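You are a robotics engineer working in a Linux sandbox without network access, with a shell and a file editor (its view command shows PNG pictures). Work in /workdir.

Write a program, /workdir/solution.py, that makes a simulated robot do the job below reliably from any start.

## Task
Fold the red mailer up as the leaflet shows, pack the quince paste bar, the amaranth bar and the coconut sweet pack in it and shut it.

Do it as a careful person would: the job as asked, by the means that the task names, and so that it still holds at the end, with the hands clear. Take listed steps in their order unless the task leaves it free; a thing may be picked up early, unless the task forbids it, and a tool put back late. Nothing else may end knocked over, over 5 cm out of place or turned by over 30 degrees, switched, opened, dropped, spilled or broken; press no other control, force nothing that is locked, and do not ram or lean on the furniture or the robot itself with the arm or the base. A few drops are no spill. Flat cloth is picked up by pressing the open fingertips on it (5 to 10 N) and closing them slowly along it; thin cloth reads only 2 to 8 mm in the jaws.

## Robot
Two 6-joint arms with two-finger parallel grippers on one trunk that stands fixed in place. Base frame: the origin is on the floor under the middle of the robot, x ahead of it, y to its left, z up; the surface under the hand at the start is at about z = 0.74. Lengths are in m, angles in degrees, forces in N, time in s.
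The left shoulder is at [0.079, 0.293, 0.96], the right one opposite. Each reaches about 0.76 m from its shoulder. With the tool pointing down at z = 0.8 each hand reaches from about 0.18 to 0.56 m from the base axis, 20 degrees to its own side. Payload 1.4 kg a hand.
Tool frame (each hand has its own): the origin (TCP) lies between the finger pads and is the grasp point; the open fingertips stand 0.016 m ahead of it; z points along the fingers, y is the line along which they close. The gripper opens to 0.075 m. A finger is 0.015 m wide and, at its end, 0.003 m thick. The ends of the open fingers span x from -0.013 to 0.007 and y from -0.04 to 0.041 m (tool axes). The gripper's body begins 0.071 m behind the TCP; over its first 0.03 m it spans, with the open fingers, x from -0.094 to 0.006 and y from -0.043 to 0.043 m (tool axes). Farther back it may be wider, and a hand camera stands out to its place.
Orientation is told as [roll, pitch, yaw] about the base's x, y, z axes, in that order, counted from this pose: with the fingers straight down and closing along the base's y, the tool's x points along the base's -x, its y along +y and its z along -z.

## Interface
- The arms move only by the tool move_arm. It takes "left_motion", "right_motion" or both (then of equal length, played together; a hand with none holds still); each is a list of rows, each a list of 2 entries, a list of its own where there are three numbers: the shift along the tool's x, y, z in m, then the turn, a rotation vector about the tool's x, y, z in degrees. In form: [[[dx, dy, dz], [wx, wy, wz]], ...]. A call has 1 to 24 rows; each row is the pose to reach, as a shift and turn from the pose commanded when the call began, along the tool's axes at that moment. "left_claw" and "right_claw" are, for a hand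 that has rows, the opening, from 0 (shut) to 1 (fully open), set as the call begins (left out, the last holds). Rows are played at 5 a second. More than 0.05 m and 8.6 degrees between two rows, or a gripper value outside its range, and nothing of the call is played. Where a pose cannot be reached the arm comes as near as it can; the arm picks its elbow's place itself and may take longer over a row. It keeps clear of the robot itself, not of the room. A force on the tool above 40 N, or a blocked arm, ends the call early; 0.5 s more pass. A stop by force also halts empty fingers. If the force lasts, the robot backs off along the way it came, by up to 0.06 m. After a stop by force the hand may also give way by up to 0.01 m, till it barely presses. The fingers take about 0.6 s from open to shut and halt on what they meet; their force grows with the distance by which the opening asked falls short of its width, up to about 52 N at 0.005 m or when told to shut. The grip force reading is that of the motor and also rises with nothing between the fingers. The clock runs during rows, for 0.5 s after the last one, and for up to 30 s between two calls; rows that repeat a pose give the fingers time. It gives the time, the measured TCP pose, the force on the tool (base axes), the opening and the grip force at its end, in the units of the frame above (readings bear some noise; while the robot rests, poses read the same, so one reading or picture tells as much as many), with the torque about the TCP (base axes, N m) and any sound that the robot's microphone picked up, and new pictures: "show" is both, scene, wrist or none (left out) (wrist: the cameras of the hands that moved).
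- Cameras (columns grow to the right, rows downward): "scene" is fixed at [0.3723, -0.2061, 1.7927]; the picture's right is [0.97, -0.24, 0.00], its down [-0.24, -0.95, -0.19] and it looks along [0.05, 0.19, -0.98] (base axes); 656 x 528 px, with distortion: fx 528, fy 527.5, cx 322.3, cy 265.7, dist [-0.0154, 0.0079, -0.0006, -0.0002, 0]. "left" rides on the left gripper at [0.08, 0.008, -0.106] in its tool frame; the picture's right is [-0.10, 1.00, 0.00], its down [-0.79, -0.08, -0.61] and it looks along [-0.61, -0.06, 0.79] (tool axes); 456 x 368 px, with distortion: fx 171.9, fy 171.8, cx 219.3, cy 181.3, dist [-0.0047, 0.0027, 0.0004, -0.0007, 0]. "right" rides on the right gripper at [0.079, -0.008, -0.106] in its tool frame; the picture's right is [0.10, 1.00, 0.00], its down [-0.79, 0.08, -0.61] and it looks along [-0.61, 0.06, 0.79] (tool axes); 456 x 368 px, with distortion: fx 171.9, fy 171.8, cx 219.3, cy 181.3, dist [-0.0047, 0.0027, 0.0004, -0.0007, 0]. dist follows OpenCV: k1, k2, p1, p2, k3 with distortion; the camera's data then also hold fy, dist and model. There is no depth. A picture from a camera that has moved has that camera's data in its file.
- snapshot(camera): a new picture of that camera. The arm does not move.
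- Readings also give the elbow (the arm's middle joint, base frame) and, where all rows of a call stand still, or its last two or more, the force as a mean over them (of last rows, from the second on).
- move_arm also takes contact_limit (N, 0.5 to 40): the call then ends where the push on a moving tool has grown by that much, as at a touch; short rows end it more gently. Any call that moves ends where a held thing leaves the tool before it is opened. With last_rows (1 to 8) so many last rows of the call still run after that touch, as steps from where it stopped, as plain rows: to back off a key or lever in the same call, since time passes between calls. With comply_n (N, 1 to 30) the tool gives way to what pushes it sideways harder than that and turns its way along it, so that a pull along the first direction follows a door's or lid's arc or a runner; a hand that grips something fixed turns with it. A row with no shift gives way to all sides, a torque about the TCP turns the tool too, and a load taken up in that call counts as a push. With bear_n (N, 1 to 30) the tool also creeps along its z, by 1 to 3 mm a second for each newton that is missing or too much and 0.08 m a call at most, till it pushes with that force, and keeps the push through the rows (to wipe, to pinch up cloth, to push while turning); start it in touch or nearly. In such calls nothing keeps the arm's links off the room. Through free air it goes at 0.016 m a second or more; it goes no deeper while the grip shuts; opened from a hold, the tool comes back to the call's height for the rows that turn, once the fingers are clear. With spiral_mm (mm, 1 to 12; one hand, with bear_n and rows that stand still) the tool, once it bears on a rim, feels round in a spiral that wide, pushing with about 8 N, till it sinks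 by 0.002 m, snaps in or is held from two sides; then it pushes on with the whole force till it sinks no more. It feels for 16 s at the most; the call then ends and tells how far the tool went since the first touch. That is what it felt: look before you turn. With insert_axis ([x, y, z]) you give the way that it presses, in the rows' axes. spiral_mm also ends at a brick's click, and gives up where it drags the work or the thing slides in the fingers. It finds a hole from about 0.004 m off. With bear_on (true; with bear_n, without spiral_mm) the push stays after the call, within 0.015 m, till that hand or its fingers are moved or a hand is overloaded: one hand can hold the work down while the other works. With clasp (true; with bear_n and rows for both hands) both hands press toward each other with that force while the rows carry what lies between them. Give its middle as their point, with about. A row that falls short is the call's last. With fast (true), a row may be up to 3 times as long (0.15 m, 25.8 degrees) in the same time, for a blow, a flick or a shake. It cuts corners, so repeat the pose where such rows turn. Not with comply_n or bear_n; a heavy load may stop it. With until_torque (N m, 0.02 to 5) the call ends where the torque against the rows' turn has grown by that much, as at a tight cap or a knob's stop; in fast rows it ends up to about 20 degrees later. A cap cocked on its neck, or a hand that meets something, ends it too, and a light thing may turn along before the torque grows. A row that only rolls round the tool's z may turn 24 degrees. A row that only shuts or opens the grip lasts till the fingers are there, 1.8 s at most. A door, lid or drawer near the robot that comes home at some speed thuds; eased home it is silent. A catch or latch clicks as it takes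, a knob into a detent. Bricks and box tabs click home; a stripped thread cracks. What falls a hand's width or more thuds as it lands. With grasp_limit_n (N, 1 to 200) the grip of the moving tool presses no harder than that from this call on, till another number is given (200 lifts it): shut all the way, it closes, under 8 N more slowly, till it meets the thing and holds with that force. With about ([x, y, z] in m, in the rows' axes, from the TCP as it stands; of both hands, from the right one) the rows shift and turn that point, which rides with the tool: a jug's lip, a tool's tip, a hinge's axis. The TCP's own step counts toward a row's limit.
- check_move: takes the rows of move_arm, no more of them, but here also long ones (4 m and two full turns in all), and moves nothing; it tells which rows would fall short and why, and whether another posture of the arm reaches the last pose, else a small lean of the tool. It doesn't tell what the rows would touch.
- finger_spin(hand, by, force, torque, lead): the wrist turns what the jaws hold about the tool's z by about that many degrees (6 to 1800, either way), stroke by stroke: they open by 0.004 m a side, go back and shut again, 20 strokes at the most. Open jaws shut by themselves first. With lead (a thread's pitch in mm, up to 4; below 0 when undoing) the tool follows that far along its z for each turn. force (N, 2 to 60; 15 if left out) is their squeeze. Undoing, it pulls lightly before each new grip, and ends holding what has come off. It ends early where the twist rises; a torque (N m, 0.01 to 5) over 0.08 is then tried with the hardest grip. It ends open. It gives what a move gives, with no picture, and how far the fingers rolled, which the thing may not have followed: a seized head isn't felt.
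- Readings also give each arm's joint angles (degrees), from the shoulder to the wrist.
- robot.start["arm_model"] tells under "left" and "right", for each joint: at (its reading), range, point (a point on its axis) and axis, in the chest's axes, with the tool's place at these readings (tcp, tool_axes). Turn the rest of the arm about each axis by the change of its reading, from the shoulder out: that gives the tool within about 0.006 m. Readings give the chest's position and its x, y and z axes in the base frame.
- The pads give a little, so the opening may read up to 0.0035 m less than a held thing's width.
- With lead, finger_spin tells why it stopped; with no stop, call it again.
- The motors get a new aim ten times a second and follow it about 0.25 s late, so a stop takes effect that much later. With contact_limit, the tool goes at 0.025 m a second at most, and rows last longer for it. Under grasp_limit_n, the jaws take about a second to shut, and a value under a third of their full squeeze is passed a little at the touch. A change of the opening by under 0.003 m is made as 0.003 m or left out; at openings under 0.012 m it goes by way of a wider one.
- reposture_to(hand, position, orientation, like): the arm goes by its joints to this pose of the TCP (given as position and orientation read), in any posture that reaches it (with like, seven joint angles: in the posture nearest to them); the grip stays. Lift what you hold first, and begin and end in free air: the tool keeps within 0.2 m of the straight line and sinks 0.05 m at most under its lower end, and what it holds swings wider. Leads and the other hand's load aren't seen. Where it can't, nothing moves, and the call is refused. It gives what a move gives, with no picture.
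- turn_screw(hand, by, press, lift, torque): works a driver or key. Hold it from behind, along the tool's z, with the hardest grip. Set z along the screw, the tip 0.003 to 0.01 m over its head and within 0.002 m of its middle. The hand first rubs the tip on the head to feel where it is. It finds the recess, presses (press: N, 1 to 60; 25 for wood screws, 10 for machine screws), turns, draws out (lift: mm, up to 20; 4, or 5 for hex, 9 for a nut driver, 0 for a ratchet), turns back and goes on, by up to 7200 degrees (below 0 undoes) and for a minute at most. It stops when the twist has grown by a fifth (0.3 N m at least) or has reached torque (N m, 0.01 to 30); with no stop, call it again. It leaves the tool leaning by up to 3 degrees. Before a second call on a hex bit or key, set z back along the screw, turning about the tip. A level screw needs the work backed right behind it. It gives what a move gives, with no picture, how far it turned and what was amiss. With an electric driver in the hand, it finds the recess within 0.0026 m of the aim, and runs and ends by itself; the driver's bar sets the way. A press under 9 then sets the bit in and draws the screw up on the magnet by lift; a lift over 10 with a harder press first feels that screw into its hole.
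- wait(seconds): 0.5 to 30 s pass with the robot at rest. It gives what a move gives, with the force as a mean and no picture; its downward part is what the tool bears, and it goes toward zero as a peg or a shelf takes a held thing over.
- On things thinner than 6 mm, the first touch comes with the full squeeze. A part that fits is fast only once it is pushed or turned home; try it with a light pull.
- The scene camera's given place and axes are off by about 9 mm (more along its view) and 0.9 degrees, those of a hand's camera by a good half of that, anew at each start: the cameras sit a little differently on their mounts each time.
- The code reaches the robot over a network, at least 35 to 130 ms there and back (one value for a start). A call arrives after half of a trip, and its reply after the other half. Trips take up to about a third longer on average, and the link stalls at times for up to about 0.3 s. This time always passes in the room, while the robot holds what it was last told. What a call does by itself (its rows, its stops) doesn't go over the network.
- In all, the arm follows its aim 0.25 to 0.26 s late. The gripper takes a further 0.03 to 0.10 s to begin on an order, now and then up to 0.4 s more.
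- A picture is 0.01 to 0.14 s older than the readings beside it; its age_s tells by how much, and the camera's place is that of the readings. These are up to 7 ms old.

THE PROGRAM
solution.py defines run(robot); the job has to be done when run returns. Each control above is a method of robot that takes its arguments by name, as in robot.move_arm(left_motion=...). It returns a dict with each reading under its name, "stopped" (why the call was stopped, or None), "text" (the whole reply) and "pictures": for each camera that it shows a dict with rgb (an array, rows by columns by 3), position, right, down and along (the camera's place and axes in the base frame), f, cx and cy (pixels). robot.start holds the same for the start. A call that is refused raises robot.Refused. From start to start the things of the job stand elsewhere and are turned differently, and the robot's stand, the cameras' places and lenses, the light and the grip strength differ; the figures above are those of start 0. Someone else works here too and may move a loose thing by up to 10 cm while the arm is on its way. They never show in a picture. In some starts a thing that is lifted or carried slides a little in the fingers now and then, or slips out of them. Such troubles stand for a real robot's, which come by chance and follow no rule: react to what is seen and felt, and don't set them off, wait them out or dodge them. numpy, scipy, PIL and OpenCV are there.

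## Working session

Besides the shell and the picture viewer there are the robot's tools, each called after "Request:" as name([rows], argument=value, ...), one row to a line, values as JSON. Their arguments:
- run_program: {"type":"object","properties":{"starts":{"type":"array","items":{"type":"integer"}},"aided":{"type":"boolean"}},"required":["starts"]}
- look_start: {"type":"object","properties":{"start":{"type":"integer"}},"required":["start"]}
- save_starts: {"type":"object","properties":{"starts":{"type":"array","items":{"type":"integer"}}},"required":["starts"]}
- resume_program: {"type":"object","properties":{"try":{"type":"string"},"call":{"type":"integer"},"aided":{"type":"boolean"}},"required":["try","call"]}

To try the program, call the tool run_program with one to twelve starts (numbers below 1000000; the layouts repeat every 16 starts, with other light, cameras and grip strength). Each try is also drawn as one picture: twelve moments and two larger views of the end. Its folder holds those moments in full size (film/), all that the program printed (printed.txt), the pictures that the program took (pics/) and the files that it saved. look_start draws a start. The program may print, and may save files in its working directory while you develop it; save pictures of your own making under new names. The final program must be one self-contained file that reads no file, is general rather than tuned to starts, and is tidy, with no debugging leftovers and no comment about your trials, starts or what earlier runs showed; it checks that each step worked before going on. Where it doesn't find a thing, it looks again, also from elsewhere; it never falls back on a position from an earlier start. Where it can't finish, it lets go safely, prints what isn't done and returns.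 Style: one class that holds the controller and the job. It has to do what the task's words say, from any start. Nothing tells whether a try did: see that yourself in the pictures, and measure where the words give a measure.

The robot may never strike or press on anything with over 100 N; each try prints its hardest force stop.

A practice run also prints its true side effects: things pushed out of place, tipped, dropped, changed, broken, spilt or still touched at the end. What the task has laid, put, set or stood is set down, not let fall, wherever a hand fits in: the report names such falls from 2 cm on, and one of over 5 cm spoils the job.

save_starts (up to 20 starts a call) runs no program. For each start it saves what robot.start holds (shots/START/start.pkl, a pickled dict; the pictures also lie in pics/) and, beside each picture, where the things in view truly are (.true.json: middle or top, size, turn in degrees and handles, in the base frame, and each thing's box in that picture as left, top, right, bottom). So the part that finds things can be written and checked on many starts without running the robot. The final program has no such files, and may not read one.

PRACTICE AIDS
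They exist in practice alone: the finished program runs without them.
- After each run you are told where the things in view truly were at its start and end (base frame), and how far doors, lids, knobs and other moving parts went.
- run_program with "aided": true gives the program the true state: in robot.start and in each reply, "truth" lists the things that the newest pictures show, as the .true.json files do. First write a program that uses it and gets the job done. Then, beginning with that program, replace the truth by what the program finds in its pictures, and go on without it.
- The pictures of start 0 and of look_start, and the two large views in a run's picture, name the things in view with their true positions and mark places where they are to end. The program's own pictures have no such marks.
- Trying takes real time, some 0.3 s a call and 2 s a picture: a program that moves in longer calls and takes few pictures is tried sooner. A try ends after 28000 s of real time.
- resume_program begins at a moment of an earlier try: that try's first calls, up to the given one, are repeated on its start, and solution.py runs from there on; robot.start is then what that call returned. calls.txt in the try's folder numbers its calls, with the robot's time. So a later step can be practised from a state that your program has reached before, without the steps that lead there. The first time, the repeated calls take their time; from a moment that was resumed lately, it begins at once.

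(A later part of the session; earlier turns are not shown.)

```bash
cd /workdir; cat dev/job.py
```

```text
from sight import *

CENTROID = np.array([0, 55., 0])
PRESS_SPOTS = np.array([(u, v, 0.) for u, v in [(0, -80), (0, 0), (0, 90), (0, 170), (0, 250)] + [
    (s * u, v) for s in (1, -1) for u, v in [(185, 0), (110, 0), (70, -80), (70, 90), (85, 185)]]])


def yaw_of(R):
    return math.degrees(math.atan2(R[1, 0], R[0, 0]))


def upright(hand, p):
    """A pose with the fingers down, or as near to that as the reach allows."""
    toward, far = bearing(hand, p)
    return p, tool(180, min(40., max(0., far - 400) / 4), toward)


class Job(Core):
    def stroke(self, course, spots):
        """The poses of both hands, as far as they can follow the blank's course on these two spots."""
        poses = []
        for R, t in course:
            left, right = spots @ R.T + t
            pair = {'left': upright('left', left), 'right': upright('right', right)}
            if left[1] - right[1] < 130 or min(left[0], right[0]) < max(self.edge + 25, 240) or any(
                    self.joints(h, pose)[1] < 6 for h, pose in pair.items()):
                break
            poses.append(pair)
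        return poses

    def slide(self, x, y, yaw):
        """Slides the flat blank under two pressing hands, till its centroid and direction are as given."""
        for _ in range(8):
            centre, now = self.box[0] @ CENTROID + self.box[1], yaw_of(self.box[0])
            shift, turn = np.array([x, y, 0]) - centre, wrap(yaw - now)
            if np.linalg.norm(shift) < 20 and abs(turn) < 7:
                return
            course = [(centre + k * shift, now) for k in np.linspace(0, 1, int(np.linalg.norm(shift) / 25) + 2)]
            course += [(centre + shift, now + k * turn) for k in np.linspace(0, 1, int(abs(turn) / 8) + 2)[1:]]
            course = [(rot('z', a), c - rot('z', a) @ CENTROID) for c, a in course]
            pairs = [np.array([a, b]) for a in PRESS_SPOTS for b in PRESS_SPOTS if 190 < np.linalg.norm(a - b) < 340]
            poses = max((self.stroke(course, pair) for pair in pairs), key=lambda P: len(P) and
                        len(P) - max(bearing(h, pair[h][0])[1] for pair in P for h in HANDS) / 200)
            self.swing({h: (p + 70 * UP, R) for h, (p, R) in poses[0].items()}, {h: 0 for h in HANDS})
            self.move({h: [(p + 10 * UP, R)] for h, (p, R) in poses[0].items()})
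            self.move({h: [self.aim(h)] for h in HANDS}, hold=6, bear_n=4)
            for h in HANDS: self.show(h,'down')
            self.sent = {h: self.reading(h) for h in HANDS}
            low = {h: self.where(h)[0][2] - 1.5 for h in HANDS}
            self.move({h: [(pair[h][0] + low[h] * UP, pair[h][1]) for pair in poses[1:]] for h in HANDS}, hold=2, bear_n=4)
            for h in HANDS: self.show(h,'end')
            self.sent = {h: self.reading(h) for h in HANDS}
            self.move({h: [(self.aim(h)[0] + 70 * UP, self.aim(h)[1])] for h in HANDS})
            self.locate()
        raise Trouble('the blank could not be slid into place')

    def nip(self, hand, edge, out, camera):
        """Starts a flat flap: one finger hooks its edge, the other bears on the card inside the crease, and the hand rolls."""
        inward = -heading(out)

        def pose(tilt, reach, z):
            return finger(np.array([*edge, z]) + reach * inward, tool(camera, tilt, out), inward, 75)
        self.go(hand, pose(-3.5, 69, 12), claw=75, grasp_limit_n=200)
        self.go(hand, pose(-3.5, 69, 1), pose(-3.5, 84, 1), pose(-3.5, 80, -10), step=10)
        self.show(hand,'press')
        self.go(hand, pose(-3.5, 82, -10), claw=0, hold=2, grasp_limit_n=12)
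        self.show(hand,'shut')
        self.go(hand, *[pose(t, 86 + t * .2, -11 - t * .2) for t in (4, 11, 18, 25, 32)])
        self.show(hand,'rolled')
        p, R = self.local(*self.where(hand))
        self.go(hand, (p + 25 * UP, R), pose(-3.5, 69, 40), claw=75, grasp_limit_n=200)

    def on(self, panel, u, v, **bent):
        """A point of a panel in the box's frame, with the creases as last seen but for those given."""
        R, t = panel_frames(dict(self.bend, **bent), (np.eye(3), np.zeros(3)))[panel]
        return R @ [u, v, 0] + t

    def carry(self, x, y, yaw):
        """Takes the box by its front wall and slides it to a pose."""
        for _ in range(3):
            start, now = self.box[1] * (1, 1, 0), yaw_of(self.box[0])
            shift, turn = np.array([x, y, 0]) - start, wrap(yaw - now)
            if np.linalg.norm(shift) < 20 and abs(turn) < 8:
                return
            course = [(rot('z', now + k * turn), start + k * shift) for k in np.linspace(0, 1, 11)]

            def follow(hand, p, R):
                rooms = [self.joints(hand, (B @ p + t, B @ R))[1] for B, t in course]
                return next((k for k, room in enumerate(rooms) if room < 4), len(rooms)), min(rooms)
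            grips = [(h, np.array([u, -59 - 36 * math.sin(math.radians(tilt)), 38]), tool(camera, tilt, 90))
                     for h in HANDS for u in (-40, 40) for camera in (0, 180) for tilt in (15, 0, -12)]
            hand, p, R = max(grips, key=lambda grip: follow(*grip))
            steps = follow(hand, p, R)[0]
            print(hand,p,steps,follow(hand,p,R))
            self.park(*(h for h in HANDS if h != hand))
            over = self.on('front', p[0], -117) - 0 * UP
            self.go(hand, (over + 30 * UP, R), claw=36, step=45)
            self.go(hand, ((over + p) / 2 * (1, 1, 0) + 38 * UP, R))
            self.go(hand, (p, R), claw=0, hold=4, grasp_limit_n=25)
            self.show(hand,'pinched')
            self.move({hand: [(B @ p + t, B @ R) for B, t in course[1:steps]]}, hold=1)
            self.box = course[steps - 1]
            self.show(hand,'turned')
            self.go(hand, (p, R), (over + 30 * UP, R), claw=50, grasp_limit_n=200, step=20)
            self.locate()

    def both(self, paths, **options):
        """Moves the hands together through poses given in the box's frame."""
        return self.move({h: [self.world(np.array(p, float), R) for p, R in P] for h, P in paths.items()}, **options)

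    def reach(self, goals, claws):
        return self.swing({h: self.world(np.array(p, float), R) for h, (p, R) in goals.items()}, claws)

    def dwell(self, seconds):
        self.note(self.robot.wait(seconds=seconds))

    def raise_back(self, fore, aft):
        camera, behind = 90 + 90 * SIDE[fore], heading(90)
        holder = tool(camera, 43, 90)

        def lifter(v, z, tilt=55, opening=75):
            return finger([0, v, z], tool(camera, tilt, -90), behind, opening)

        def swept(angle, radius=170, *grip):
            return lifter(*(rot('x', angle) @ [0, radius, 0] + [0, 59, 0])[1:], *grip)
        self.reach({fore: ([0, -30, 50], holder), aft: lifter(296, 40)}, {fore: 0, aft: 75})
        self.both({fore: [([0, -30, z], holder) for z in (10, -14)], aft: [lifter(296, z) for z in (14, 5)]}, step=15, hold=1)
        self.go(aft, lifter(284, 5), lifter(272, 6), lifter(256, 10), swept(8, 190), swept(20, 183), swept(35, 175), *map(swept, (50, 65, 80)),
                swept(95, 170, 60), swept(108, 160, 67), swept(114, 135, 72), swept(116, 90, 72), step=45)
        self.show(aft,'mid');self.show(fore)
        self.go(aft, swept(120, 70, 70, 0), swept(128, 50, 66, 0), swept(141, 47, 50, 0), swept(158, 46, 34, 0), claw=0, step=15)
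        for _ in range(6):
            self.show(aft,'deep')
            (p, R), high = self.aim(aft), self.where(aft)[0][2] - 21
            if high < 1 or np.linalg.norm(self.force(aft)) > 31:
                break
            self.shift(aft, min(6., 1.8 * high) * R[:, 2], step=3.1)
        self.dwell(10);self.show(aft,'top');self.frame(az=0)
        self.go(aft, swept(135, 44, 45, 0), lifter(50, 44, 55, 0), lifter(70, 46, 70, 0), lifter(120, 50, 70, 0), step=20);self.show(aft,'off')
        self.both({aft: [([0, 190, 90], tool(camera, 50, -90)), ([0, 190, 245], tool(camera, 10, -90))],
                   fore: [([0, -45, 60], holder)]}, step=45)

    def raise_front(self, fore, aft):
        camera, far = 90 + 90 * SIDE[fore], SIDE[fore]
        holder = tool(camera, 15, camera + 180)

        def pusher(out, z, tilt=55, opening=24):
            return finger([-28 * far, -59 - out, z], tool(camera, tilt, 90), heading(-90), opening)
        self.both({aft: [([-25 * far, -20, 245], holder), ([-25 * far, -20, 70], holder)], fore: [pusher(69, 40)]}, claws={fore: 24, aft: 0}, step=45)
        self.both({aft: [([-25 * far, 6, z], holder) for z in (10, -6)], fore: [pusher(69, z) for z in (14, 5)]}, step=15, hold=1)
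        self.go(fore, *[pusher(*p) for p in ((57, 5), (38, 7), (36, 18), (33, 30), (24, 42), (10, 50), (-12, 49))], step=15);self.show(fore,'up')
        self.go(fore, *[pusher(*p) for p in ((10, 48), (34, 34), (62, 44))])
        self.go(fore, pusher(55, 36, 56, 0), claw=0)
        self.go(fore, *[pusher(out, z, 56, 0) for out, z in ((36, 33), (24, 43), (10, 50), (-6, 50), (-22, 43), (-39, 31))], step=15)
        self.dwell(4);self.show(fore,'top')
        self.go(fore, *[pusher(out, z, 56, 0) for out, z in ((-10, 45), (30, 38), (70, 90))])
        self.go(aft, ([-25 * far, -20, 90], holder), ([-25 * far, -20, 245], holder), step=45)

    def inward(self, hand, tilt=28):
        """The hand's axes with its camera outward and its fingers leaning in toward the box's middle."""
        return tool(90 - 90 * SIDE[hand], tilt, 90 + 90 * SIDE[hand])

    def fold_ears(self, hand, other):
        s = SIDE[hand]
        slant, level = tool(90 + 125 * s, 42, 90 + 60 * s), tool(270, 58, 90 + 90 * s)

        def on_ear(wall, angle, aside=(0, 0, 0)):
            name, give = f'{hand} {wall} ear', np.interp(angle, (-20, 10, 60, 100), (0, 18, 18, 5))
            p = self.on(name, s * 137, 85 if wall == 'back' else -85, **{name: angle, wall: self.bend[wall] + give})
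            return np.array([p[0], p[1], max(p[2], 27)]) + aside, slant
        outside = (s * 60, 0, 50)
        self.reach({other: ([-s * 55, -10, 90], self.inward(other)), hand: on_ear('front', -35, outside)}, {hand: 0, other: 0})
        self.both({other: [([-s * 55, -10, z], self.inward(other)) for z in (15, 5, -4)], hand: [on_ear('front', -35)]});self.show(other,'hold')
        behind = [([s * u, v, z], level) for u, v, z in ((200, 60, 60), (185, 118, 45), (122, 118, 27), (128, 55, 27))]
        for wall, approach, first in (('front', [], -15), ('back', behind, 50)):
            self.go(hand, *approach, *[on_ear(wall, a) for a in np.linspace(first, 130, int((130 - first) / 20) + 1)], step=30)
            self.dwell(2);self.show(hand,wall)
            self.go(hand, on_ear(wall, 90), on_ear(wall, 55), on_ear(wall, 55, outside))
        self.go(other, ([-s * 45, -10, 90], self.inward(other)))

    def beside(self, hand, u, z, tilt, opening, lean=24, v=-15):
        """The pose that has the tip of the hand's outer finger at (u, z), the jaws across a side wall."""
        s = SIDE[hand]
        return finger([s * u, v, z], tool(270, tilt, 90 + 90 * s) @ rot('y', -lean), [s, 0, -.5], opening)

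    def take_front(self, hand):
        """Pinches the front wall on the hand's own side and holds it upright."""
        s, R = SIDE[hand], self.inward(hand)
        top = self.on('front', s * 55, -117)
        self.go(hand, (top + 25 * UP, R), ([s * 55, (top[1] - 59) / 2, 35], R), ([s * 55, -61, 35], R), claw=36, grasp_limit_n=200)
        self.go(hand, ([s * 55, -59, 35], R), claw=0, hold=3)

    def let_go(self, hand):
        p, R = self.local(*self.where(hand))
        self.go(hand, (p, R), (p, R), (p + 75 * UP, R), claw=36, grasp_limit_n=200)

    def crease_side(self, hand, other):
        s, holder = SIDE[hand], self.inward(other)

        def at(u, z, lean=24):
            return self.beside(hand, u, z, 55, 48, lean, -32)

        def around(u, z, radius, angle, lean=24):
            return at(*(np.array([u, z]) + radius * heading(angle)[:2]), lean=lean)
        self.reach({other: ([-s * 55, -70, 110], holder), hand: at(238, 40, 0)}, {hand: 48, other: 36})
        self.take_front(other);self.show(other,'pinch')
        self.both({other: [([-s * 55, -55, 68], rot('x', -10) @ holder)], hand: [at(238, 8, 0)]}, step=20, hold=1);self.show(other,'lift')
        self.go(hand, at(170, 8, 0), step=15);self.show(hand,'under')
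        self.go(other, ([-s * 55, -59, 32], holder), step=15);self.show(hand,'lowered')
        self.go(hand, *[around(98, 0, radius, a, min(24, a / 2)) for radius, a in ((74, 16), (75, 32), (77, 50))], step=20);self.show(hand,'half')
        self.go(hand, around(98, 0, 80, 70), around(98, 0, 86, 90), step=20);self.show(hand,'up')
        self.go(hand, *[around(90, 58, 44, a) for a in (95, 120, 145, 165)], step=20)
        self.show(hand,'over')
        self.go(hand, at(70, 98), at(120, 100), at(168, 80))
        self.show(hand,'off')

    def roll_side(self, hand):
        def at(*args):
            return self.beside(hand, *args)
        self.go(hand, at(168, 75, 75, 75), at(165, 48, 75, 75), claw=75)
        self.go(hand, at(99, 48, 75, 75), step=20);self.show(hand,'backed')
        self.go(hand, at(99, 48, 68, 52), at(99, 48, 0, 52), claw=52);self.show(hand,'rolled')
        self.go(hand, at(99, 35, 0, 40), claw=40, step=8);self.show(hand,'down')
        self.go(hand, at(99, 24, 0, 24), claw=24, step=8);self.show(hand,'down')
        self.clicks = 0
        self.go(hand, at(99, 24, 0, 9), claw=0, hold=3);self.show(hand,'shut')
        for _ in range(3):
            if self.clicks >= 2:
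                break
            self.go(hand, at(104, 32, 0, 20), claw=20, hold=1)
            self.go(hand, at(99, 32, 0, 9), claw=0, grasp_limit_n=16, hold=3)
            self.go(hand, at(99, 17, 0, 9), step=4);self.show(hand,'drag')
        self.go(hand, at(110, 28, 0, 30), at(110, 100, 0, 30), claw=30, grasp_limit_n=200)
        return self.clicks >= 2

    def fold_wing(self, hand, other):
        lid, hinge = rot('x', self.bend['back'] + self.bend['lid'] - 90), self.on('lid', 0, 116.9)

        def at(u, ahead, opening=48, up=60, hand=hand, tilt=66):
            return finger(hinge + lid @ [SIDE[hand] * u, -ahead, up], lid @ self.inward(hand, tilt), lid @ [0, -1, 0], opening)

        def holder(back, opening):
            return at(46 + .82 * back, opening / 2, opening, 88 + .57 * back, other, 55)
        self.reach({other: holder(110, 48), hand: at(175, -26)}, {h: 48 for h in HANDS})
        self.both({other: [holder(0, 48)], hand: [at(118, -26)]})
        self.go(other, holder(0, 0), claw=0, hold=3);self.show(other,'hold')
        self.go(hand, *[at(*p) for p in ((118, 20), (116, 43), (107, 49), (96, 46), (84, 38), (71, 27), (59, 15))], step=20);self.show(hand,'swept')
        self.go(hand, at(60, 6, 9), claw=0, hold=3);self.show(hand,'flat')
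        self.go(hand, at(60, 36, 75), at(70, 62, 75), at(175, 62, 75), claw=75, grasp_limit_n=200)
        self.go(other, holder(0, 48), holder(0, 48), holder(110, 48), claw=48)

    def settle(self, hand, pose, within=2., most=28.):
        """Brings a loaded hand to a pose in the box's frame, aiming beyond it by as much as the hand gives."""
        for _ in range(3):
            miss = pose[0] - self.local(*self.where(hand))[0]
            beyond = self.local(*self.aim(hand))[0] + miss - pose[0]
            if np.linalg.norm(miss) < within:
                break
            self.go(hand, (pose[0] + beyond * min(1, most / np.linalg.norm(beyond)), pose[1]), step=8)

    def shut(self, hand, other):
        s, holder = SIDE[hand], self.inward(other)
        slant = tool(90 - 60 * s, 38, 90 + 30 * s)

        def on_tuck(lid, tuck, give=(0, 0), reach=34):
            """The fingers' pose on the tuck flap's outer face, or with their underside across its edge."""
            turn = rot('x', max(lid + tuck, 62))
            edge = self.on('tuck', s * 22, 284, lid=lid + 90 - self.bend['back'], tuck=tuck)
            return edge + turn @ [0, 4.5, reach - 52.4] + (0, *give), slant
        lean = self.bend['back'] + self.bend['lid'] - 90
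        self.reach({hand: on_tuck(lean, self.bend['tuck'], (0, 40)), other: ([-s * 190, 30, 130], holder)}, {hand: 0, other: 0})
        self.go(hand, on_tuck(lean, self.bend['tuck'], (2, 0)), on_tuck(8, 62, (-4, -6)), on_tuck(30, 62, (-3, -6)), step=15);self.show(hand,'30')
        self.go(hand, on_tuck(45, 62, (-2, -5)), on_tuck(60, 62, (-2, -5)), step=15);self.show(hand,'60')
        self.go(other, ([-s * 10, 50, 100], holder), ([-s * 10, 50, 68], holder))
        self.go(other, ([-s * 10, 50, 68], holder), hold=4, bear_n=8, bear_on=True);self.show(other,'anchor')
        self.go(hand, on_tuck(58, 75, (3, 0)), on_tuck(57, 95, (8, 3)), step=10);self.show(hand,'95')
        self.go(hand, on_tuck(57, 114, (10, 6)), step=10);self.show(hand,'114')
        self.settle(hand, on_tuck(58, 114));self.show(hand,'settled')
        give = (self.local(*self.aim(hand))[0] - on_tuck(58, 114)[0])[1:];print(give)
        self.go(hand, on_tuck(65, 114, give - (0, 3)), on_tuck(71, 112, give - (0, 5)), step=10);self.show(hand,'in')
        if self.bend['lid'] < 60 or self.bend['tuck'] < 95: return
        self.go(hand, on_tuck(71, 112, (-25, 8)), ([s * 5, -75, 135], slant), step=15);self.show(hand,'off')
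        self.go(hand, *[(self.on('lid', s * 5, 217, lid=a) + z * UP, slant) for a, z in ((68, 25), (68, 4), (80, 0), (90, -4))], step=15);self.show(hand,'home')
        self.dwell(3)
        self.sent[other] = self.reading(other)
        self.move({h: [(self.aim(h)[0] + 70 * UP, self.aim(h)[1])] for h in HANDS})

    def fold_tuck(self, hand):
        s, lean = SIDE[hand], self.bend['back'] + self.bend['lid'] - 90

        def at(tuck, back=0, press=0):
            R = rot('x', lean + tuck) @ self.inward(hand, 68)
            return self.on('tuck', s * 52, 250, tuck=tuck) - back * R[:, 2] - press * UP, R
        now = self.bend['tuck']
        self.reach({hand: at(now, 90)}, {hand: 40})
        self.go(hand, at(now))
        self.go(hand, at(now), claw=0, hold=3);self.show(hand,'pinch')
        fold = [at(a, 0, 14) for a in np.arange(now, 108, 7.5)]
        fold = [pose for pose in fold if self.joints(hand, self.world(*pose))[1] > 3]
        self.go(hand, *fold, hold=8, turn=8);self.show(hand,'top')
        self.go(hand, at(75, 0, 8), at(52));self.show(hand,'back')
        self.go(hand, at(52), at(52), at(52, 90), claw=26)
```

```bash
cd /workdir; cat dev/sight.py
```

```text
from core import *
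from scipy.optimize import least_squares

CARD = 3.


def both_sides(half):
    return half + [(-u, v) for u, v in half[::-1] if u]


def make_panels():
    """The blank, in mm: u to the right, v toward the lid. name: (parent, point on the crease, its axis, outline)."""
    panels = {
        'base': (None, None, None, both_sides([(98.2, -59), (98.2, 59)])),
        'front': ('base', (0, -59), (-1, 0), both_sides([(0, -107.5), (5, -108.7), (9, -112), (10.3, -117), (94.8, -117), (94.8, -59)])),
        'back': ('base', (0, 59), (1, 0), both_sides([(94.8, 59), (94.8, 116.9)])),
        'lid': ('back', (0, 116.9), (1, 0), both_sides([(87, 116.9), (87, 231.6)])),
        'tuck': ('lid', (0, 231.6), (1, 0), both_sides([(83, 231.6), (83, 264), (77, 277), (63.5, 284)]))}
    ear = [(94.8, 62.5), (146, 62.5), (150, 67), (150, 99.5), (125, 113.5), (94.8, 115.3)]
    for hand, s in SIDE.items():
        for name, parent, outline in (
                ('front ear', 'front', [(u, -v) for u, v in ear[:1] + ear[:0:-1]]),
                ('back ear', 'back', ear),
                ('outer', 'base', [(98.2, -60.5), (156.3, -60.5), (156.3, 60.5), (98.2, 60.5)]),
                ('top', hand + ' outer', [(156.3, -57), (163, -57), (163, 57), (156.3, 57)]),
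                ('inner', hand + ' top', [(163, -56.7), (219.5, -53.5), (219.5, 53.5), (163, 56.7)]),
                ('wing', 'lid', [(87, 120), (97, 121), (110, 129.8), (122.3, 144.2), (132, 158.7), (136.3, 172), (136.3, 208), (87, 225)])):
            panels[f'{hand} {name}'] = (parent, (s * outline[0][0], 0), (0, -s), [(s * u, v) for u, v in outline][::s])
    return panels


PANELS = make_panels()
NAMES = list(PANELS)


def panel_frames(angles, box):
    """Where each panel's flat coordinates (u, v, 0 in the middle of the card) lie in the table frame."""
    frames = {'base': (box[0], box[1] + box[0] @ UP * CARD / 2)}
    for name, (parent, point, axis, _) in list(PANELS.items())[1:]:
        R, c, (Rp, tp) = spin(angles.get(name, 0.) * np.array([*axis, 0.])), np.array([*point, 0.]), frames[parent]
        frames[name] = (Rp @ R, tp + Rp @ (c - R @ c))
    return frames


def survey_blank():
    """A map of the panels (two cells a mm), points along their edges, and which creases carry which panel."""
    chart, rims = np.full((840, 920), -1, np.int8), []
    for k, (_, _, _, outline) in enumerate(PANELS.values()):
        O = np.array(outline, float)
        chart[cv2.fillPoly(np.zeros(chart.shape, np.uint8), [np.int32((O + (230, 125)) * 2)], 1) > 0] = k
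        for a, b in zip(O, np.roll(O, -1, 0)):
            length = np.linalg.norm(b - a)
            n, along = max(1, int(length / 6)), (b - a) / length
            rims += [(k, *(a + along * (1.5 + (i + .5) / n * (length - 3))), 0, *along, 0) for i in range(n) if length > 7]
    rims = np.array(rims)
    beyond = np.int32((rims[:, 1:3] + rims[:, [5, 4]] * (1, -1) + (230, 125)) * 2)
    carries = np.eye(len(NAMES), dtype=bool)
    for k, name in enumerate(NAMES[1:], 1):
        carries[:, k] |= carries[:, NAMES.index(PANELS[name][0])]
    return chart, rims[:, 0].astype(int), rims[:, 1:4], rims[:, 4:], chart[beyond[:, 1], beyond[:, 0]] < 0, carries


CHART, RIM_PANEL, RIM_POINT, RIM_ALONG, RIM_CUT, CARRIES = survey_blank()


def project(view, points):
    X = (points - view['t']) @ view['R']
    z = np.maximum(X[..., 2], 5.)
    x, y = X[..., 0] / z, X[..., 1] / z
    k1, k2, p1, p2, _ = view['dist']
    r2 = np.minimum(x * x + y * y, 4)
    gain = 1 + k1 * r2 + k2 * r2 * r2
    return np.stack([view['f'] * (x * gain + 2 * p1 * x * y + p2 * (r2 + 2 * x * x)) + view['cx'],
                     view['fy'] * (y * gain + p1 * (r2 + 2 * y * y) + 2 * p2 * x * y) + view['cy']], -1)


def sample(image, pixels):
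    pixels = np.clip(pixels, -99, 9999).astype(np.float32)
    return cv2.remap(image, pixels[..., 0], pixels[..., 1], cv2.INTER_LINEAR)


def is_card(rgb):
    r, g, b = np.moveaxis(rgb, -1, 0)
    return (g < .5 * r) & (g - b < .2 * (r - b)) & (r > 25)


def is_wood(rgb):
    r, g, b = np.moveaxis(rgb, -1, 0)
    return (g > .57 * r) & (g < .88 * r) & (g - b > .16 * r) & (b > .22 * r) & (r > 25)


def unit(vectors):
    return vectors / (np.linalg.norm(vectors, axis=-1, keepdims=True) + 1e-9)


def make_view(picture, R, t):
    image = cv2.GaussianBlur(picture['rgb'].astype(np.float32), (0, 0), .6)
    view = {'f': picture['f'], 'fy': picture['fy'], 'cx': picture['cx'] - .5, 'cy': picture['cy'] - .5, 'dist': picture['dist']}
    return dict(view, image=image, R=R, t=t, vote=is_card(image).astype(np.float32) - is_wood(image))


def told_pose(picture):
    U, _, V = np.linalg.svd(np.array([picture['right'], picture['down'], picture['along']]).T)
    return U @ V, np.array(picture['position']) * 1000 - TABLE * UP


def first_hit(frames, eye, points):
    """The first panel on the sight line through each point (-1: none), and how far along it lies (1: at the point)."""
    which, depth = np.full(len(points), -1), np.full(len(points), np.inf)
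    for k, (R, t) in enumerate(frames.values()):
        o, d = (eye - t) @ R, (points - eye) @ R
        s = -o[2] / (d[:, 2] + 1e-9)
        cell = np.clip((o[:2] + d[:, :2] * s[:, None] + (230, 125)) * 2, 0, (919, 839)).astype(int)
        hit = (CHART[cell[:, 1], cell[:, 0]] == k) & (s > 0) & (s < depth)
        which[hit], depth[hit] = k, s[hit]
    return which, depth


def match_edges(view, frames, reach):
    """Seeks the mailer's edges within `reach` pixels of where the model has them.
    Gives the points, their panels, the directions searched and the offsets found (nan: no such edge there)."""
    Rs, ts = (np.array(x)[RIM_PANEL] for x in zip(*frames.values()))
    P, along = np.einsum('nij,nj->ni', Rs, RIM_POINT) + ts, np.einsum('nij,nj->ni', Rs, RIM_ALONG)
    ray = P - view['t']
    far = np.linalg.norm(ray, axis=1)
    out = unit(np.cross(ray, along))
    out *= np.sign((out * np.cross(along, Rs[:, :, 2])).sum(1))[:, None]
    rim = P + Rs[:, :, 2] * np.sign((out * Rs[:, :, 2]).sum(1))[:, None] * CARD / 2
    aside = out * (1 + 2.5 * far / view['f'])[:, None]
    inner, inner_depth = first_hit(frames, view['t'], P - aside)
    outer, outer_depth = first_hit(frames, view['t'], rim + aside)
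    seen = (inner >= 0) & ((1 - inner_depth) * far < 6) & (ray @ view['R'][:, 2] > .45 * far) & (far > 60)
    skyline = outer < 0
    seen &= skyline | (RIM_CUT & (inner == RIM_PANEL) & ((outer_depth - 1) * far > 12))
    P, along, out, skyline, panel = np.where(skyline[:, None], rim, P)[seen], along[seen], out[seen], skyline[seen], RIM_PANEL[seen]
    if not len(P):
        return P, panel, P[:, :2], P[:, 0], skyline
    at = project(view, P)
    normal = unit(project(view, P + along) - at)[:, ::-1] * (1, -1)
    normal *= np.sign((normal * (project(view, P + out) - at)).sum(1))[:, None]
    steps = np.arange(-reach - 3, reach + 3.1, .5)
    rgb = sample(view['image'], at[:, None] + normal[:, None] * steps[:, None])
    card, wood, i = is_card(rgb), is_wood(rgb), np.arange(6, len(steps) - 6)
    tint = rgb[..., 1] - .53 * rgb[..., 0]
    crossing = (tint[:, i] < 0) & (tint[:, i + 1] >= 0) & card[:, i - 5] & wood[:, i + 4] & wood[:, i + 6]
    change = np.abs(np.diff(np.log(rgb[..., :2] + 8), axis=1)).sum(2)
    change = cv2.GaussianBlur(change, (9, 1), 2)
    ridge = (change[:, i] > .035) & (change[:, i] >= change[:, i - 1]) & (change[:, i] > change[:, i + 1]) & card[:, i - 6] & card[:, i + 6]
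    offsets = steps[i] + np.where(skyline[:, None], .3 + .5 * tint[:, i] / (tint[:, i] - tint[:, i + 1] - 1e-6), .25)
    cost = np.where(np.where(skyline[:, None], crossing, ridge), np.abs(offsets), np.inf)
    best = cost.argmin(1)
    offset = np.where(np.isfinite(cost.min(1)), offsets[np.arange(len(P)), best], np.nan)
    clear = (card | wood)[:, len(steps) // 2 + np.array([-6, 6])].all(1) | np.isfinite(offset)
    return P[clear], panel[clear], normal[clear], offset[clear], skyline[clear]


def pixel_rates(view, P, normal):
    """How the points' pictures move along the normals, per mm of their own movement."""
    at = project(view, P)
    return np.stack([((project(view, P + d * .1) - at) * normal).sum(1) * 10 for d in np.eye(3)], 1)


def twist_rates(rates, P, centre):
    return np.hstack([rates, np.radians(np.cross(P - centre, rates))])


def fit_model(views, angles, box, box_slack, angle_slack, view_slack, reaches=(12, 9, 6, 4, 3, 2.5, 2.5)):
    """Fits the box's pose, the creases named in angle_slack and the cameras' poses to the pictures.
    A slack is how far (mm, degrees) a figure is likely to be off. The views are moved in place."""
    angles, creases = dict(angles), list(angle_slack)
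    slack = np.maximum(np.concatenate([box_slack, [angle_slack[c] for c in creases], *view_slack]), 1e-3)
    total, first_view = np.zeros(len(slack)), 6 + len(creases)
    for reach in reaches:
        frames = panel_frames(angles, box)
        H, g, found = np.diag(slack ** -2.), -total / slack ** 2, []
        for n, view in enumerate(views):
            P, panel, normal, offset, skyline = match_edges(view, frames, reach)
            found.append(np.c_[panel, np.abs(offset) < 1.5])
            good = np.isfinite(offset)
            P, panel, offset, rates = P[good], panel[good], offset[good], pixel_rates(view, P[good], normal[good])
            J = np.zeros((len(P), len(slack)))
            J[:, :6] = twist_rates(rates, P, box[1])
            J[:, first_view + 6 * n:first_view + 6 * n + 6] = -twist_rates(rates, P, view['t'])
            for k, name in enumerate(creases, 6):
                (R, t), (_, point, axis, _) = frames[name], PANELS[name]
                J[:, k] = CARRIES[NAMES.index(name), panel] * (twist_rates(rates, P, R @ [*point, 0] + t)[:, 3:] @ R @ [*axis, 0])
            weight = np.where(skyline[good], 1., .3) / (1 + (offset / max(.7, reach / 4)) ** 2)
            H += J.T @ (J * weight[:, None])
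            g += J.T @ (weight * offset)
        step = np.linalg.solve(H, g)
        total += step
        box = (spin(step[3:6]) @ box[0], box[1] + step[:3])
        for name, change in zip(creases, step[6:]):
            angles[name] = angles.get(name, 0.) + change
        for view, change in zip(views, step[first_view:].reshape(-1, 6)):
            view['R'], view['t'] = spin(change[3:]) @ view['R'], view['t'] + change[:3]
    return {'angles': angles, 'box': box, 'found': np.vstack(found), 'spread': np.linalg.inv(H)}


def silhouette(view, frames, scale=.5):
    mask = np.zeros(np.int32(np.array(view['vote'].shape) * scale), np.uint8)
    for name, (R, t) in frames.items():
        corners = np.array(PANELS[name][3]) @ R.T[:2] + t
        if ((corners - view['t']) @ view['R'][:, 2]).min() > 10:
            cv2.fillPoly(mask, [np.int32(np.clip((project(view, corners) + .5) * scale - .5, -3e3, 3e3) * 16)], 1, shift=4)
    return mask


def overlap(view, frames):
    """Card pixels less table pixels within the model's outline."""
    mask = silhouette(view, frames)
    if 'small' not in view:
        view['small'] = cv2.resize(view['vote'], mask.shape[::-1], interpolation=cv2.INTER_AREA)
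    return view['small'][mask > 0].sum()


def top_view(view, image, height=0., cell=4.):
    """The picture laid on a level plane: rows along x from 0, columns along y from -700."""
    x, y = np.meshgrid(np.arange(0, 900, cell), np.arange(-700, 700, cell), indexing='ij')
    points = np.stack([x, y, np.full(x.shape, height)], -1)
    return sample(image, np.where(((points - view['t']) @ view['R'][:, 2] > 5)[..., None], project(view, points), -99))


def find_blank(views):
    """The flat blank's pose, by laying its outline on the pictures every way; and the share of it that is seen."""
    votes, best = np.clip(sum(top_view(v, v['vote']) for v in views), -1, 1), (-np.inf,)
    votes = np.pad(votes, 75)
    for yaw in range(0, 360, 4):
        stamp = np.zeros((151, 151), np.uint8)
        for _, _, _, outline in PANELS.values():
            cv2.fillPoly(stamp, [np.int32((np.array(outline) @ rot('z', yaw)[:2, :2].T / 4 + 75)[:, ::-1] * 16)], 1, shift=4)
        stamp = 2. * stamp - cv2.dilate(stamp, np.ones((9, 9)))
        _, score, _, (j, i) = cv2.minMaxLoc(cv2.matchTemplate(votes, np.float32(stamp), cv2.TM_CCORR))
        if score > best[0]:
            best = score, (rot('z', yaw), np.array([4. * i, 4. * j - 700, 0])), score / np.abs(stamp).sum()
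    return best[1:]


def aim_view(view, frames):
    """Turns a camera, whose direction may be some degrees off, till the model covers the card in its picture."""
    for step in (6, 3, 3, 1.5):
        turns = [view['R'] @ spin(step * (np.array(k) - (2, 2, 1))) for k in np.ndindex(5, 5, 3)]
        overlap(view, frames)
        view['R'] = max(turns, key=lambda R: overlap(dict(view, R=R), frames))
```

```bash
cd /workdir; cat dev/aid.py; cat dev/chk.py; cat dev/geo.py
```

```text
"""dev helper: truth-based box pose, logging"""
from core import *
import geo,pickle
from bot2 import SHORT,DQ
from bot3 import PIV
np.set_printoptions(precision=1,suppress=True,linewidth=200)
class Aid:
    truth=None
    def note(s,r):
        if s.truth is None: s.truth={};s.calls=-1;s.ims=[];s.log=[]
        s.calls+=1
        s.now={t['name'].replace('red mailer ',''):t for t in r.get('truth') or []};s.truth.update(s.now)
        for l in r['text'].split('\n'):
            if not l.startswith(('left_','right_','chest','t:','taken','left joints','right joints','stops so')) and l.strip(): print('   >#',s.calls,l[:150])
        return super().note(r)
    A0={}
    def play(s,*a,**k):
        ok=super().play(*a,**k)
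        with open('sent.pkl','ab') as f: pickle.dump((s.state['t'],np.r_[s.state['left_position'],s.state['right_position']],dict(s.sent),s.A(),s.box),f)
        return ok
    def recall(s):
        import glob
        now=np.r_[s.state['left_position'],s.state['right_position']];best=(9e9,)
        for fn in glob.glob(f'/workdir/runs/*start{s.n}/sent.pkl'):
            with open(fn,'rb') as f:
                while f.peek(1):
                    t,x,*r=pickle.load(f)
                    d=np.abs(x-now).max()*1000+(s.state['t']-t)*.05
                    if t<=s.state['t']+.2 and d<best[0]: best=(d,*r)
        if best[0]<2.5: s.sent=dict(best[1]);s.A0=best[2];s.box=best[3];return True
        print('sent not recalled')
    def A(s): return dict({k:0. for k in SHORT.values()},**s.A0)|{SHORT[n]:t['now'] for n,t in s.truth.items() if n in SHORT}
    def true_box(s):
        A=s.A();T=geo.frames(A);X=[];Y=[]
        for n,t in s.now.items():
            if SHORT.get(n) in PIV:
                k=SHORT[n];R,tt=T[geo.PAN[k][0]];X.append(R@[*PIV[k],1.5]+tt);Y.append(t['pivot'])
            elif n=='red mailer': X.append([0,0,1.5]);Y.append(t['centre'])
        if len(X)<4: return s.box
        X=np.array(X);Y=np.array(Y)*1000-[0,0,739.7]
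        U,_,V=np.linalg.svd((Y-Y.mean(0)).T@(X-X.mean(0)));R=U@np.diag([1,1,np.linalg.det(U@V)])@V
        return R,Y.mean(0)-R@X.mean(0)
    def relocate(s):
        R,t=s.true_box();s.box=(rot('z',math.degrees(math.atan2(R[1,0],R[0,0]))),t*[1,1,0])
    def boxtxt(s):
        R,t=s.true_box();return f"box {t[0]:.0f},{t[1]:.0f} yaw {math.degrees(math.atan2(R[1,0],R[0,0])):.1f}"
    def angles(s,keys=None):
        o=' '.join(f"{k}={a:.0f}" for k,a in sorted(s.A().items()) if (k in keys if keys else abs(a)>0.9))
        t,R=s.local(*s.true_box()[::-1]);w=unspin(R)
        return o+f" |{t[0]:.0f},{t[1]:.0f},{t[2]:.0f} r{w[0]:.0f},{w[1]:.0f},{w[2]:.0f}"
    def show(s,h,tag='',keys=None):
        p,R=s.local(*s.where(h));a=s.local(*s.aim(h))[0];F=s.box[0].T@s.force(h)
        print(f"#{s.calls} {tag} {h[0]}({p[0]:.0f},{p[1]:.0f},{p[2]:.0f}) e({p[0]-a[0]:.0f},{p[1]-a[1]:.0f},{p[2]-a[2]:.0f}) F({F[0]:.0f},{F[1]:.0f},{F[2]:.0f}) o{s.opening(h):.0f} {s.angles(keys)}")
    def frame(s,txt='',**k):
        hs=[(h,*s.local(*s.where(h)),s.opening(h)) for h in HANDS];t,R=s.local(*s.true_box()[::-1])
        s.ims.append(geo.view(s.A(),hs,box=(R,t),txt=txt,**k));geo.sheet(s.ims,'views.png',4)
    def snap(s,c='scene'):
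        p=s.note(s.robot.snapshot(camera=c))['pictures'][c]
        s.log.append(dict(cam=c,pic=p,read={k:v for k,v in s.state.items() if k not in('pictures','truth','arm_model')},truth=dict(s.truth),box=s.true_box(),A=s.A()))
        pickle.dump(s.log,open('log.pkl','wb'));return p
from sight import *
LONGN={'F':'front','B':'back','L':'lid','T':'tuck'}
for h in HANDS:
    for k,n in (('fe','front ear'),('be','back ear'),('o','outer'),('t','top'),('i','inner'),('w','wing')): LONGN[h[0]+k]=h+' '+n
def longA(A): return {LONGN[k]:a for k,a in A.items()}
def draw(view,frames,sc=2,reach=3):
    im=cv2.resize(np.clip(view['image']*1.3,0,255).astype(np.uint8)[...,::-1],None,fx=sc,fy=sc,interpolation=cv2.INTER_CUBIC)
    P,panel,n,off,sky=match_edges(view,frames,reach)
    for a,o,k in zip(project(view,P),off,sky): cv2.circle(im,tuple(np.clip((a+.5)*sc-.5,-9e3,9e3).round().astype(int)),1,((0,255,0) if k else (255,255,0)) if abs(o)<1.5 else (255,0,255),-1)
    return im

from job import Job
CAL=pickle.load(open('/workdir/dev/cal3.pkl','rb'))
class Dev(Aid,Job):
    def __init__(s,robot,**A0):
        s.A0=A0
        Job.__init__(s,robot)
        import os;n=int(os.getcwd().split('start')[-1]);s.n=n
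        for h in HANDS:
            x=CAL[n,h];s.offset[h]=x[:6];s.stand[h]=x[25:28]*[1,SIDE[h],1]
        s.edge={12:255,2:280,19:280}[n];s.snap()
        if not (robot.start['t']>0 and s.recall()): s.relocate()
    @property
    def bend(s): return longA(s.A())
    def locate(s): s.snap();s.relocate();print(s.boxtxt())
def arc(r,a,u=0,v0=59,s=1): return np.array([u,v0+s*r*math.cos(math.radians(a)),r*math.sin(math.radians(a))])
def P3(*a): return np.array(a,float)
"""clearance of hands+forearms from the mailer, table, trunk, each other (box frame)"""
from core import *
import geo
from scipy.spatial import cKDTree
def ring(a,b,r,n=5):
    d=(b-a)/np.linalg.norm(b-a);e=np.cross(d,[.3,.5,.81]);e/=np.linalg.norm(e);f=np.cross(d,e)
    return [a+(b-a)*k+r*(e*np.cos(t)+f*np.sin(t)) for k in np.linspace(0,1,n) for t in np.arange(0,6.28,.6)]
_H={}
def body(h,p,R,op,box):
    pw,Rw=box[0]@p+box[1],box[0]@R
    q,room=inverse(h,pw,Rw);M=MIRROR if h=='left' else np.eye(3)
    turn=rot('z',q[0]);sh=np.array([60,-300,220.])
    el=sh+turn@([20,0,0]+rot('y',q[1])@[0,0,264]);j4=el+turn@rot('y',q[1]+q[2]-90)@[245,0,60]
    j5=j4+turn@rot('y',q[1]+q[2]+q[3]-180)@[0,0,-74]
    arm=np.array(ring(j5,j4,35,4)+ring(j4,el,35,14))@M
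    if (h,op) not in _H: _H[h,op]=geo.hand_pts(h,op)
    P,L=_H[h,op]
    return np.vstack([P@R.T+p,(arm-box[1])@box[0]]),np.r_[L,['arm']*len(arm)],q,room
def gaps(A,h,p,R,op,box,other=None,skip=(),tipfree=12):
    p=np.array(p,float);W,L,q,room=body(h,p,R,op,box);out={}
    far=((p-W)@R[:,2]>tipfree)|(L=='arm')|(L=='cam');Wf,Lf=W[far],L[far]
    i=Wf[:,2].argmin();out['table']=(Wf[i,2],Lf[i])
    X=W@box[0].T+box[1];d=np.hypot(np.maximum(X[:,0]-150,0),np.maximum(abs(X[:,2]-150)-30,0))+np.maximum(abs(X[:,1])-400,0);i=d.argmin();out['trunk']=(d[i],L[i])
    for n,(Rn,tn) in geo.frames(A).items():
        if n in skip: continue
        Q=(Wf-tn)@Rn;k=np.where(abs(Q[:,2]-1.5)<45)[0]
        if not len(k): continue
        Q=Q[k];O=np.array(geo.PAN[n][3],float);a=O;b=np.roll(O,-1,0);e=b-a
        w=Q[:,None,:2]-a;t=np.clip((w*e).sum(2)/(e*e).sum(1),0,1);d=np.linalg.norm(w-t[...,None]*e,axis=2).min(1)
        ins=(((a[:,1]>Q[:,1:2])!=(b[:,1]>Q[:,1:2]))&(w[...,0]<e[:,0]*w[...,1]/(e[:,1]+1e-9))).sum(1)%2==1
        D=np.hypot(np.where(ins,0,d),Q[:,2]-1.5)-1.5;i=D.argmin();out[n]=(D[i],Lf[k[i]])
    if other is not None:
        W2,L2,_,_=body(other[0],np.array(other[1],float),other[2],other[3],box)
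        d,j=cKDTree(W2).query(W);i=d.argmin();out['hand']=(d[i],L[i]+'/'+L2[j[i]])
    out['room']=(room,str(q.round().astype(int)))
    return out
def txt(g,lim=15): return ' '.join(f"{k}:{d:.0f}({l})" for k,(d,l) in g.items() if d<(lim if k not in('hand','trunk') else 40))
def BOX(x,y,yaw): return rot('z',yaw),np.array([x,y,0.])
"""Articulated mailer + gripper models, clearance and a painter's viewer (box frame, mm)."""
import numpy as np,cv2
from k2 import *
def _sym(h): return h+[(-u,v) for u,v in h[::-1] if u]
# name: (parent, point on hinge, axis, outline)
PAN={'base':(None,None,None,_sym([(98.2,-59),(98.2,59)])),
 'F':('base',(0,-59),(-1,0),_sym([(0,-107.5),(5,-108.7),(9,-112),(10.3,-117),(96,-117),(96,-59)])),
 'B':('base',(0,59),(1,0),_sym([(96,59),(96,116.9)])),
 'L':('B',(0,116.9),(1,0),_sym([(88.3,116.9),(88.3,231.6)])),
 'T':('L',(0,231.6),(1,0),_sym([(83.5,231.6),(83.5,264.5),(82,272),(77.6,278.6),(71,283),(63.5,284.5)]))}
for k,s in (('r',1),('l',-1)):
    m=lambda P:[(s*u,v) for u,v in P][::s]
    ear=[(94.8,62.5),(146,62.5),(150,67),(150,99.5),(125,113.5),(94.8,115.3)]
    PAN[k+'fe']=('F',(s*94.8,0),(0,-s),m([(u,-v) for u,v in ear][::-1]))
    PAN[k+'be']=('B',(s*94.8,0),(0,-s),m(ear))
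    PAN[k+'o']=('base',(s*98.2,0),(0,-s),m([(98.2,-60.5),(156.3,-60.5),(156.3,60.5),(98.2,60.5)]))
    PAN[k+'t']=(k+'o',(s*156.3,0),(0,-s),m([(156.3,-57),(163,-57),(163,57),(156.3,57)]))
    PAN[k+'i']=(k+'t',(s*163,0),(0,-s),m([(163,-56.7),(219.5,-53.5),(219.5,53.5),(163,56.7)]))
    PAN[k+'w']=('L',(s*87,0),(0,-s),m([(87,120),(97,122),(110,131),(122,145),(132,159),(137,172),(137,208),(87,225)]))
def frames(A):
    T={'base':(np.eye(3),np.zeros(3))}
    for n,(par,pt,ax,_) in PAN.items():
        if par:
            R=cv2.Rodrigues(np.radians(A.get(n,0.))*np.array([*ax,0.]))[0];c=np.array([*pt,1.5]);Rp,tp=T[par]
            T[n]=(Rp@R,tp+Rp@(c-R@c))
    return T
def pt(A,n,u,v,z=1.5):
    R,t=frames(A)[n];return R@[u,v,z]+t
def hand_pts(h,op):
    """surface points in the tool frame, origin at the fingertips' middle; op: opening in mm"""
    P=[];L=[]
    for s in (1,-1):
        for d in np.r_[0:30:3,30:88:6]:
            th=np.interp(d,[0,25,45,68,87],[3,7,16,28,28]);x0=max(-94,np.interp(d,[0,69],[-6,-94]))
            for x in np.linspace(x0,7,max(2,int((7-x0)/6))):
                for y in (op/2,min(op/2+th,max(48,op/2+3))): P.append((x,s*y,-d));L.append('fin%+d'%s)
    for d in (87,100,117,140):
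        for x in np.linspace(-94,6,11):
            for y in np.linspace(-48,48,11):
                if d==87 or abs(y)>47 or x<-93 or x>5: P.append((x,y,-d));L.append('body')
    for d in range(150,230,15):
        for a in np.arange(0,6.28,.4): P.append((-44+35*np.cos(a),35*np.sin(a),-d));L.append('wrist')
    c=np.array([80,8 if h=='left' else -8,-122.])
    for d in np.array(np.meshgrid(*[[-13,0,13]]*3)).reshape(3,-1).T: P.append(c+d);L.append('cam')
    for k in np.linspace(0,1,9): P.append(c*k+(1-k)*np.array([0,0,-140]));L.append('cam')
    return np.array(P,float),np.array(L)
def clear(A,h,p,R,op,other=None):
    """least distance of the hand from each panel and the table"""
    P,L=hand_pts(h,op);W=P@R.T+p;out={}
    i=W[:,2].argmin();out['table']=(W[i,2],L[i])
    for n,(Rn,tn) in frames(A).items():
        Q=(W-tn)@Rn;O=np.array(PAN[n][3],float);a=O;b=np.roll(O,-1,0);e=b-a
        w=Q[:,None,:2]-a;t=np.clip((w*e).sum(2)/(e*e).sum(1),0,1);d=np.linalg.norm(w-t[...,None]*e,axis=2).min(1)
        ins=(((a[:,1]>Q[:,1:2])!=(b[:,1]>Q[:,1:2]))&(w[...,0]<e[:,0]*w[...,1]/(e[:,1]+1e-9))).sum(1)%2==1
        D=np.hypot(np.where(ins,0,d),Q[:,2]-1.5)-1.5;i=D.argmin();out[n]=(D[i],L[i])
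    if other is not None:
        P2,L2=hand_pts(other[0],other[3]);W2=P2@other[2].T+other[1]
        from scipy.spatial import cKDTree
        d,j=cKDTree(W2).query(W);i=d.argmin();out['hand']=(d[i],L[i]+'/'+L2[j[i]])
    return out
def near(A,h,p,R,op,other=None,lim=12):
    return ' '.join(f"{k}:{d:.0f}({l})" for k,(d,l) in clear(A,h,np.array(p,float),R,op,other).items() if d<(lim if k!='hand' else 60))
def hand_faces(h,op):
    from scipy.spatial import ConvexHull
    P,L=hand_pts(h,op);F=[]
    for l in ('fin+1','fin-1','body','wrist','cam'):
        Q=P[L==l]
        if l=='cam': Q=Q[:27]
        F+=[Q[s] for s in ConvexHull(Q,qhull_options='Qt').simplices]
    return F
def view(A,hands,az=-60,el=25,size=(420,340),sc=.85,c=(0,20,90),box=None,txt=''):
    """orthographic z-buffered view; hands: (h,p,R,op)"""
    d=-(Rz(az)@Ry(-el)@[1,0,0]);r=Rz(az)@[0,1,0];dn=np.cross(d,r);M=np.array([r,dn,d])
    im=np.full((size[1],size[0],3),235,np.uint8);zb=np.full(im.shape[:2],1e9);yy,xx=np.mgrid[:size[1],:size[0]]
    def draw(W,col,edge):
        X=(W-c)@M.T*sc+[size[0]/2,size[1]/2,0];n=sum(np.cross(X[i]-X[0],X[i+1]-X[0]) for i in range(1,len(X)-1));n=n/(np.linalg.norm(n)+1e-9)
        m=np.zeros(im.shape[:2],np.uint8);q=[(X[:,:2]*16).astype(np.int32)];cv2.fillPoly(m,q,1,shift=4)
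        if edge: cv2.polylines(m,q,True,2,1,shift=4)
        z=np.clip(X[0,2]-(n[0]*(xx-X[0,0])+n[1]*(yy-X[0,1]))/(n[2] if abs(n[2])>1e-3 else 1e-3),X[:,2].min(),X[:,2].max());k=(m>0)&(z<zb)
        im[k]=np.array(col)*(.55+.45*abs(n@[.3,.5,.81]));im[k&(m==2)]=0;zb[k]=z[k]
    draw(np.array([[-300,-170,-.5],[300,-170,-.5],[300,330,-.5],[-300,330,-.5]]),(170,210,235),1)
    Rb,tb=box or (np.eye(3),np.zeros(3))
    for n,(R,t) in frames(A).items():
        O=np.array(PAN[n][3],float);draw((np.c_[O,O[:,0]*0+1.5]@R.T+t)@Rb.T+tb,(70,70,240),1)
    for h,p,R,op in hands:
        for f in hand_faces(h,op): draw(f@R.T+p,(150,200,120) if h=='left' else (220,160,120),0)
    cv2.putText(im,txt,(4,14),0,.45,(0,0,0),1)
    return im
def sheet(ims,fn,cols=3):
    ims=ims+[ims[0]*0]*(-len(ims)%cols)
    cv2.imwrite(fn,np.vstack([np.hstack(ims[i:i+cols]) for i in range(0,len(ims),cols)]))
```

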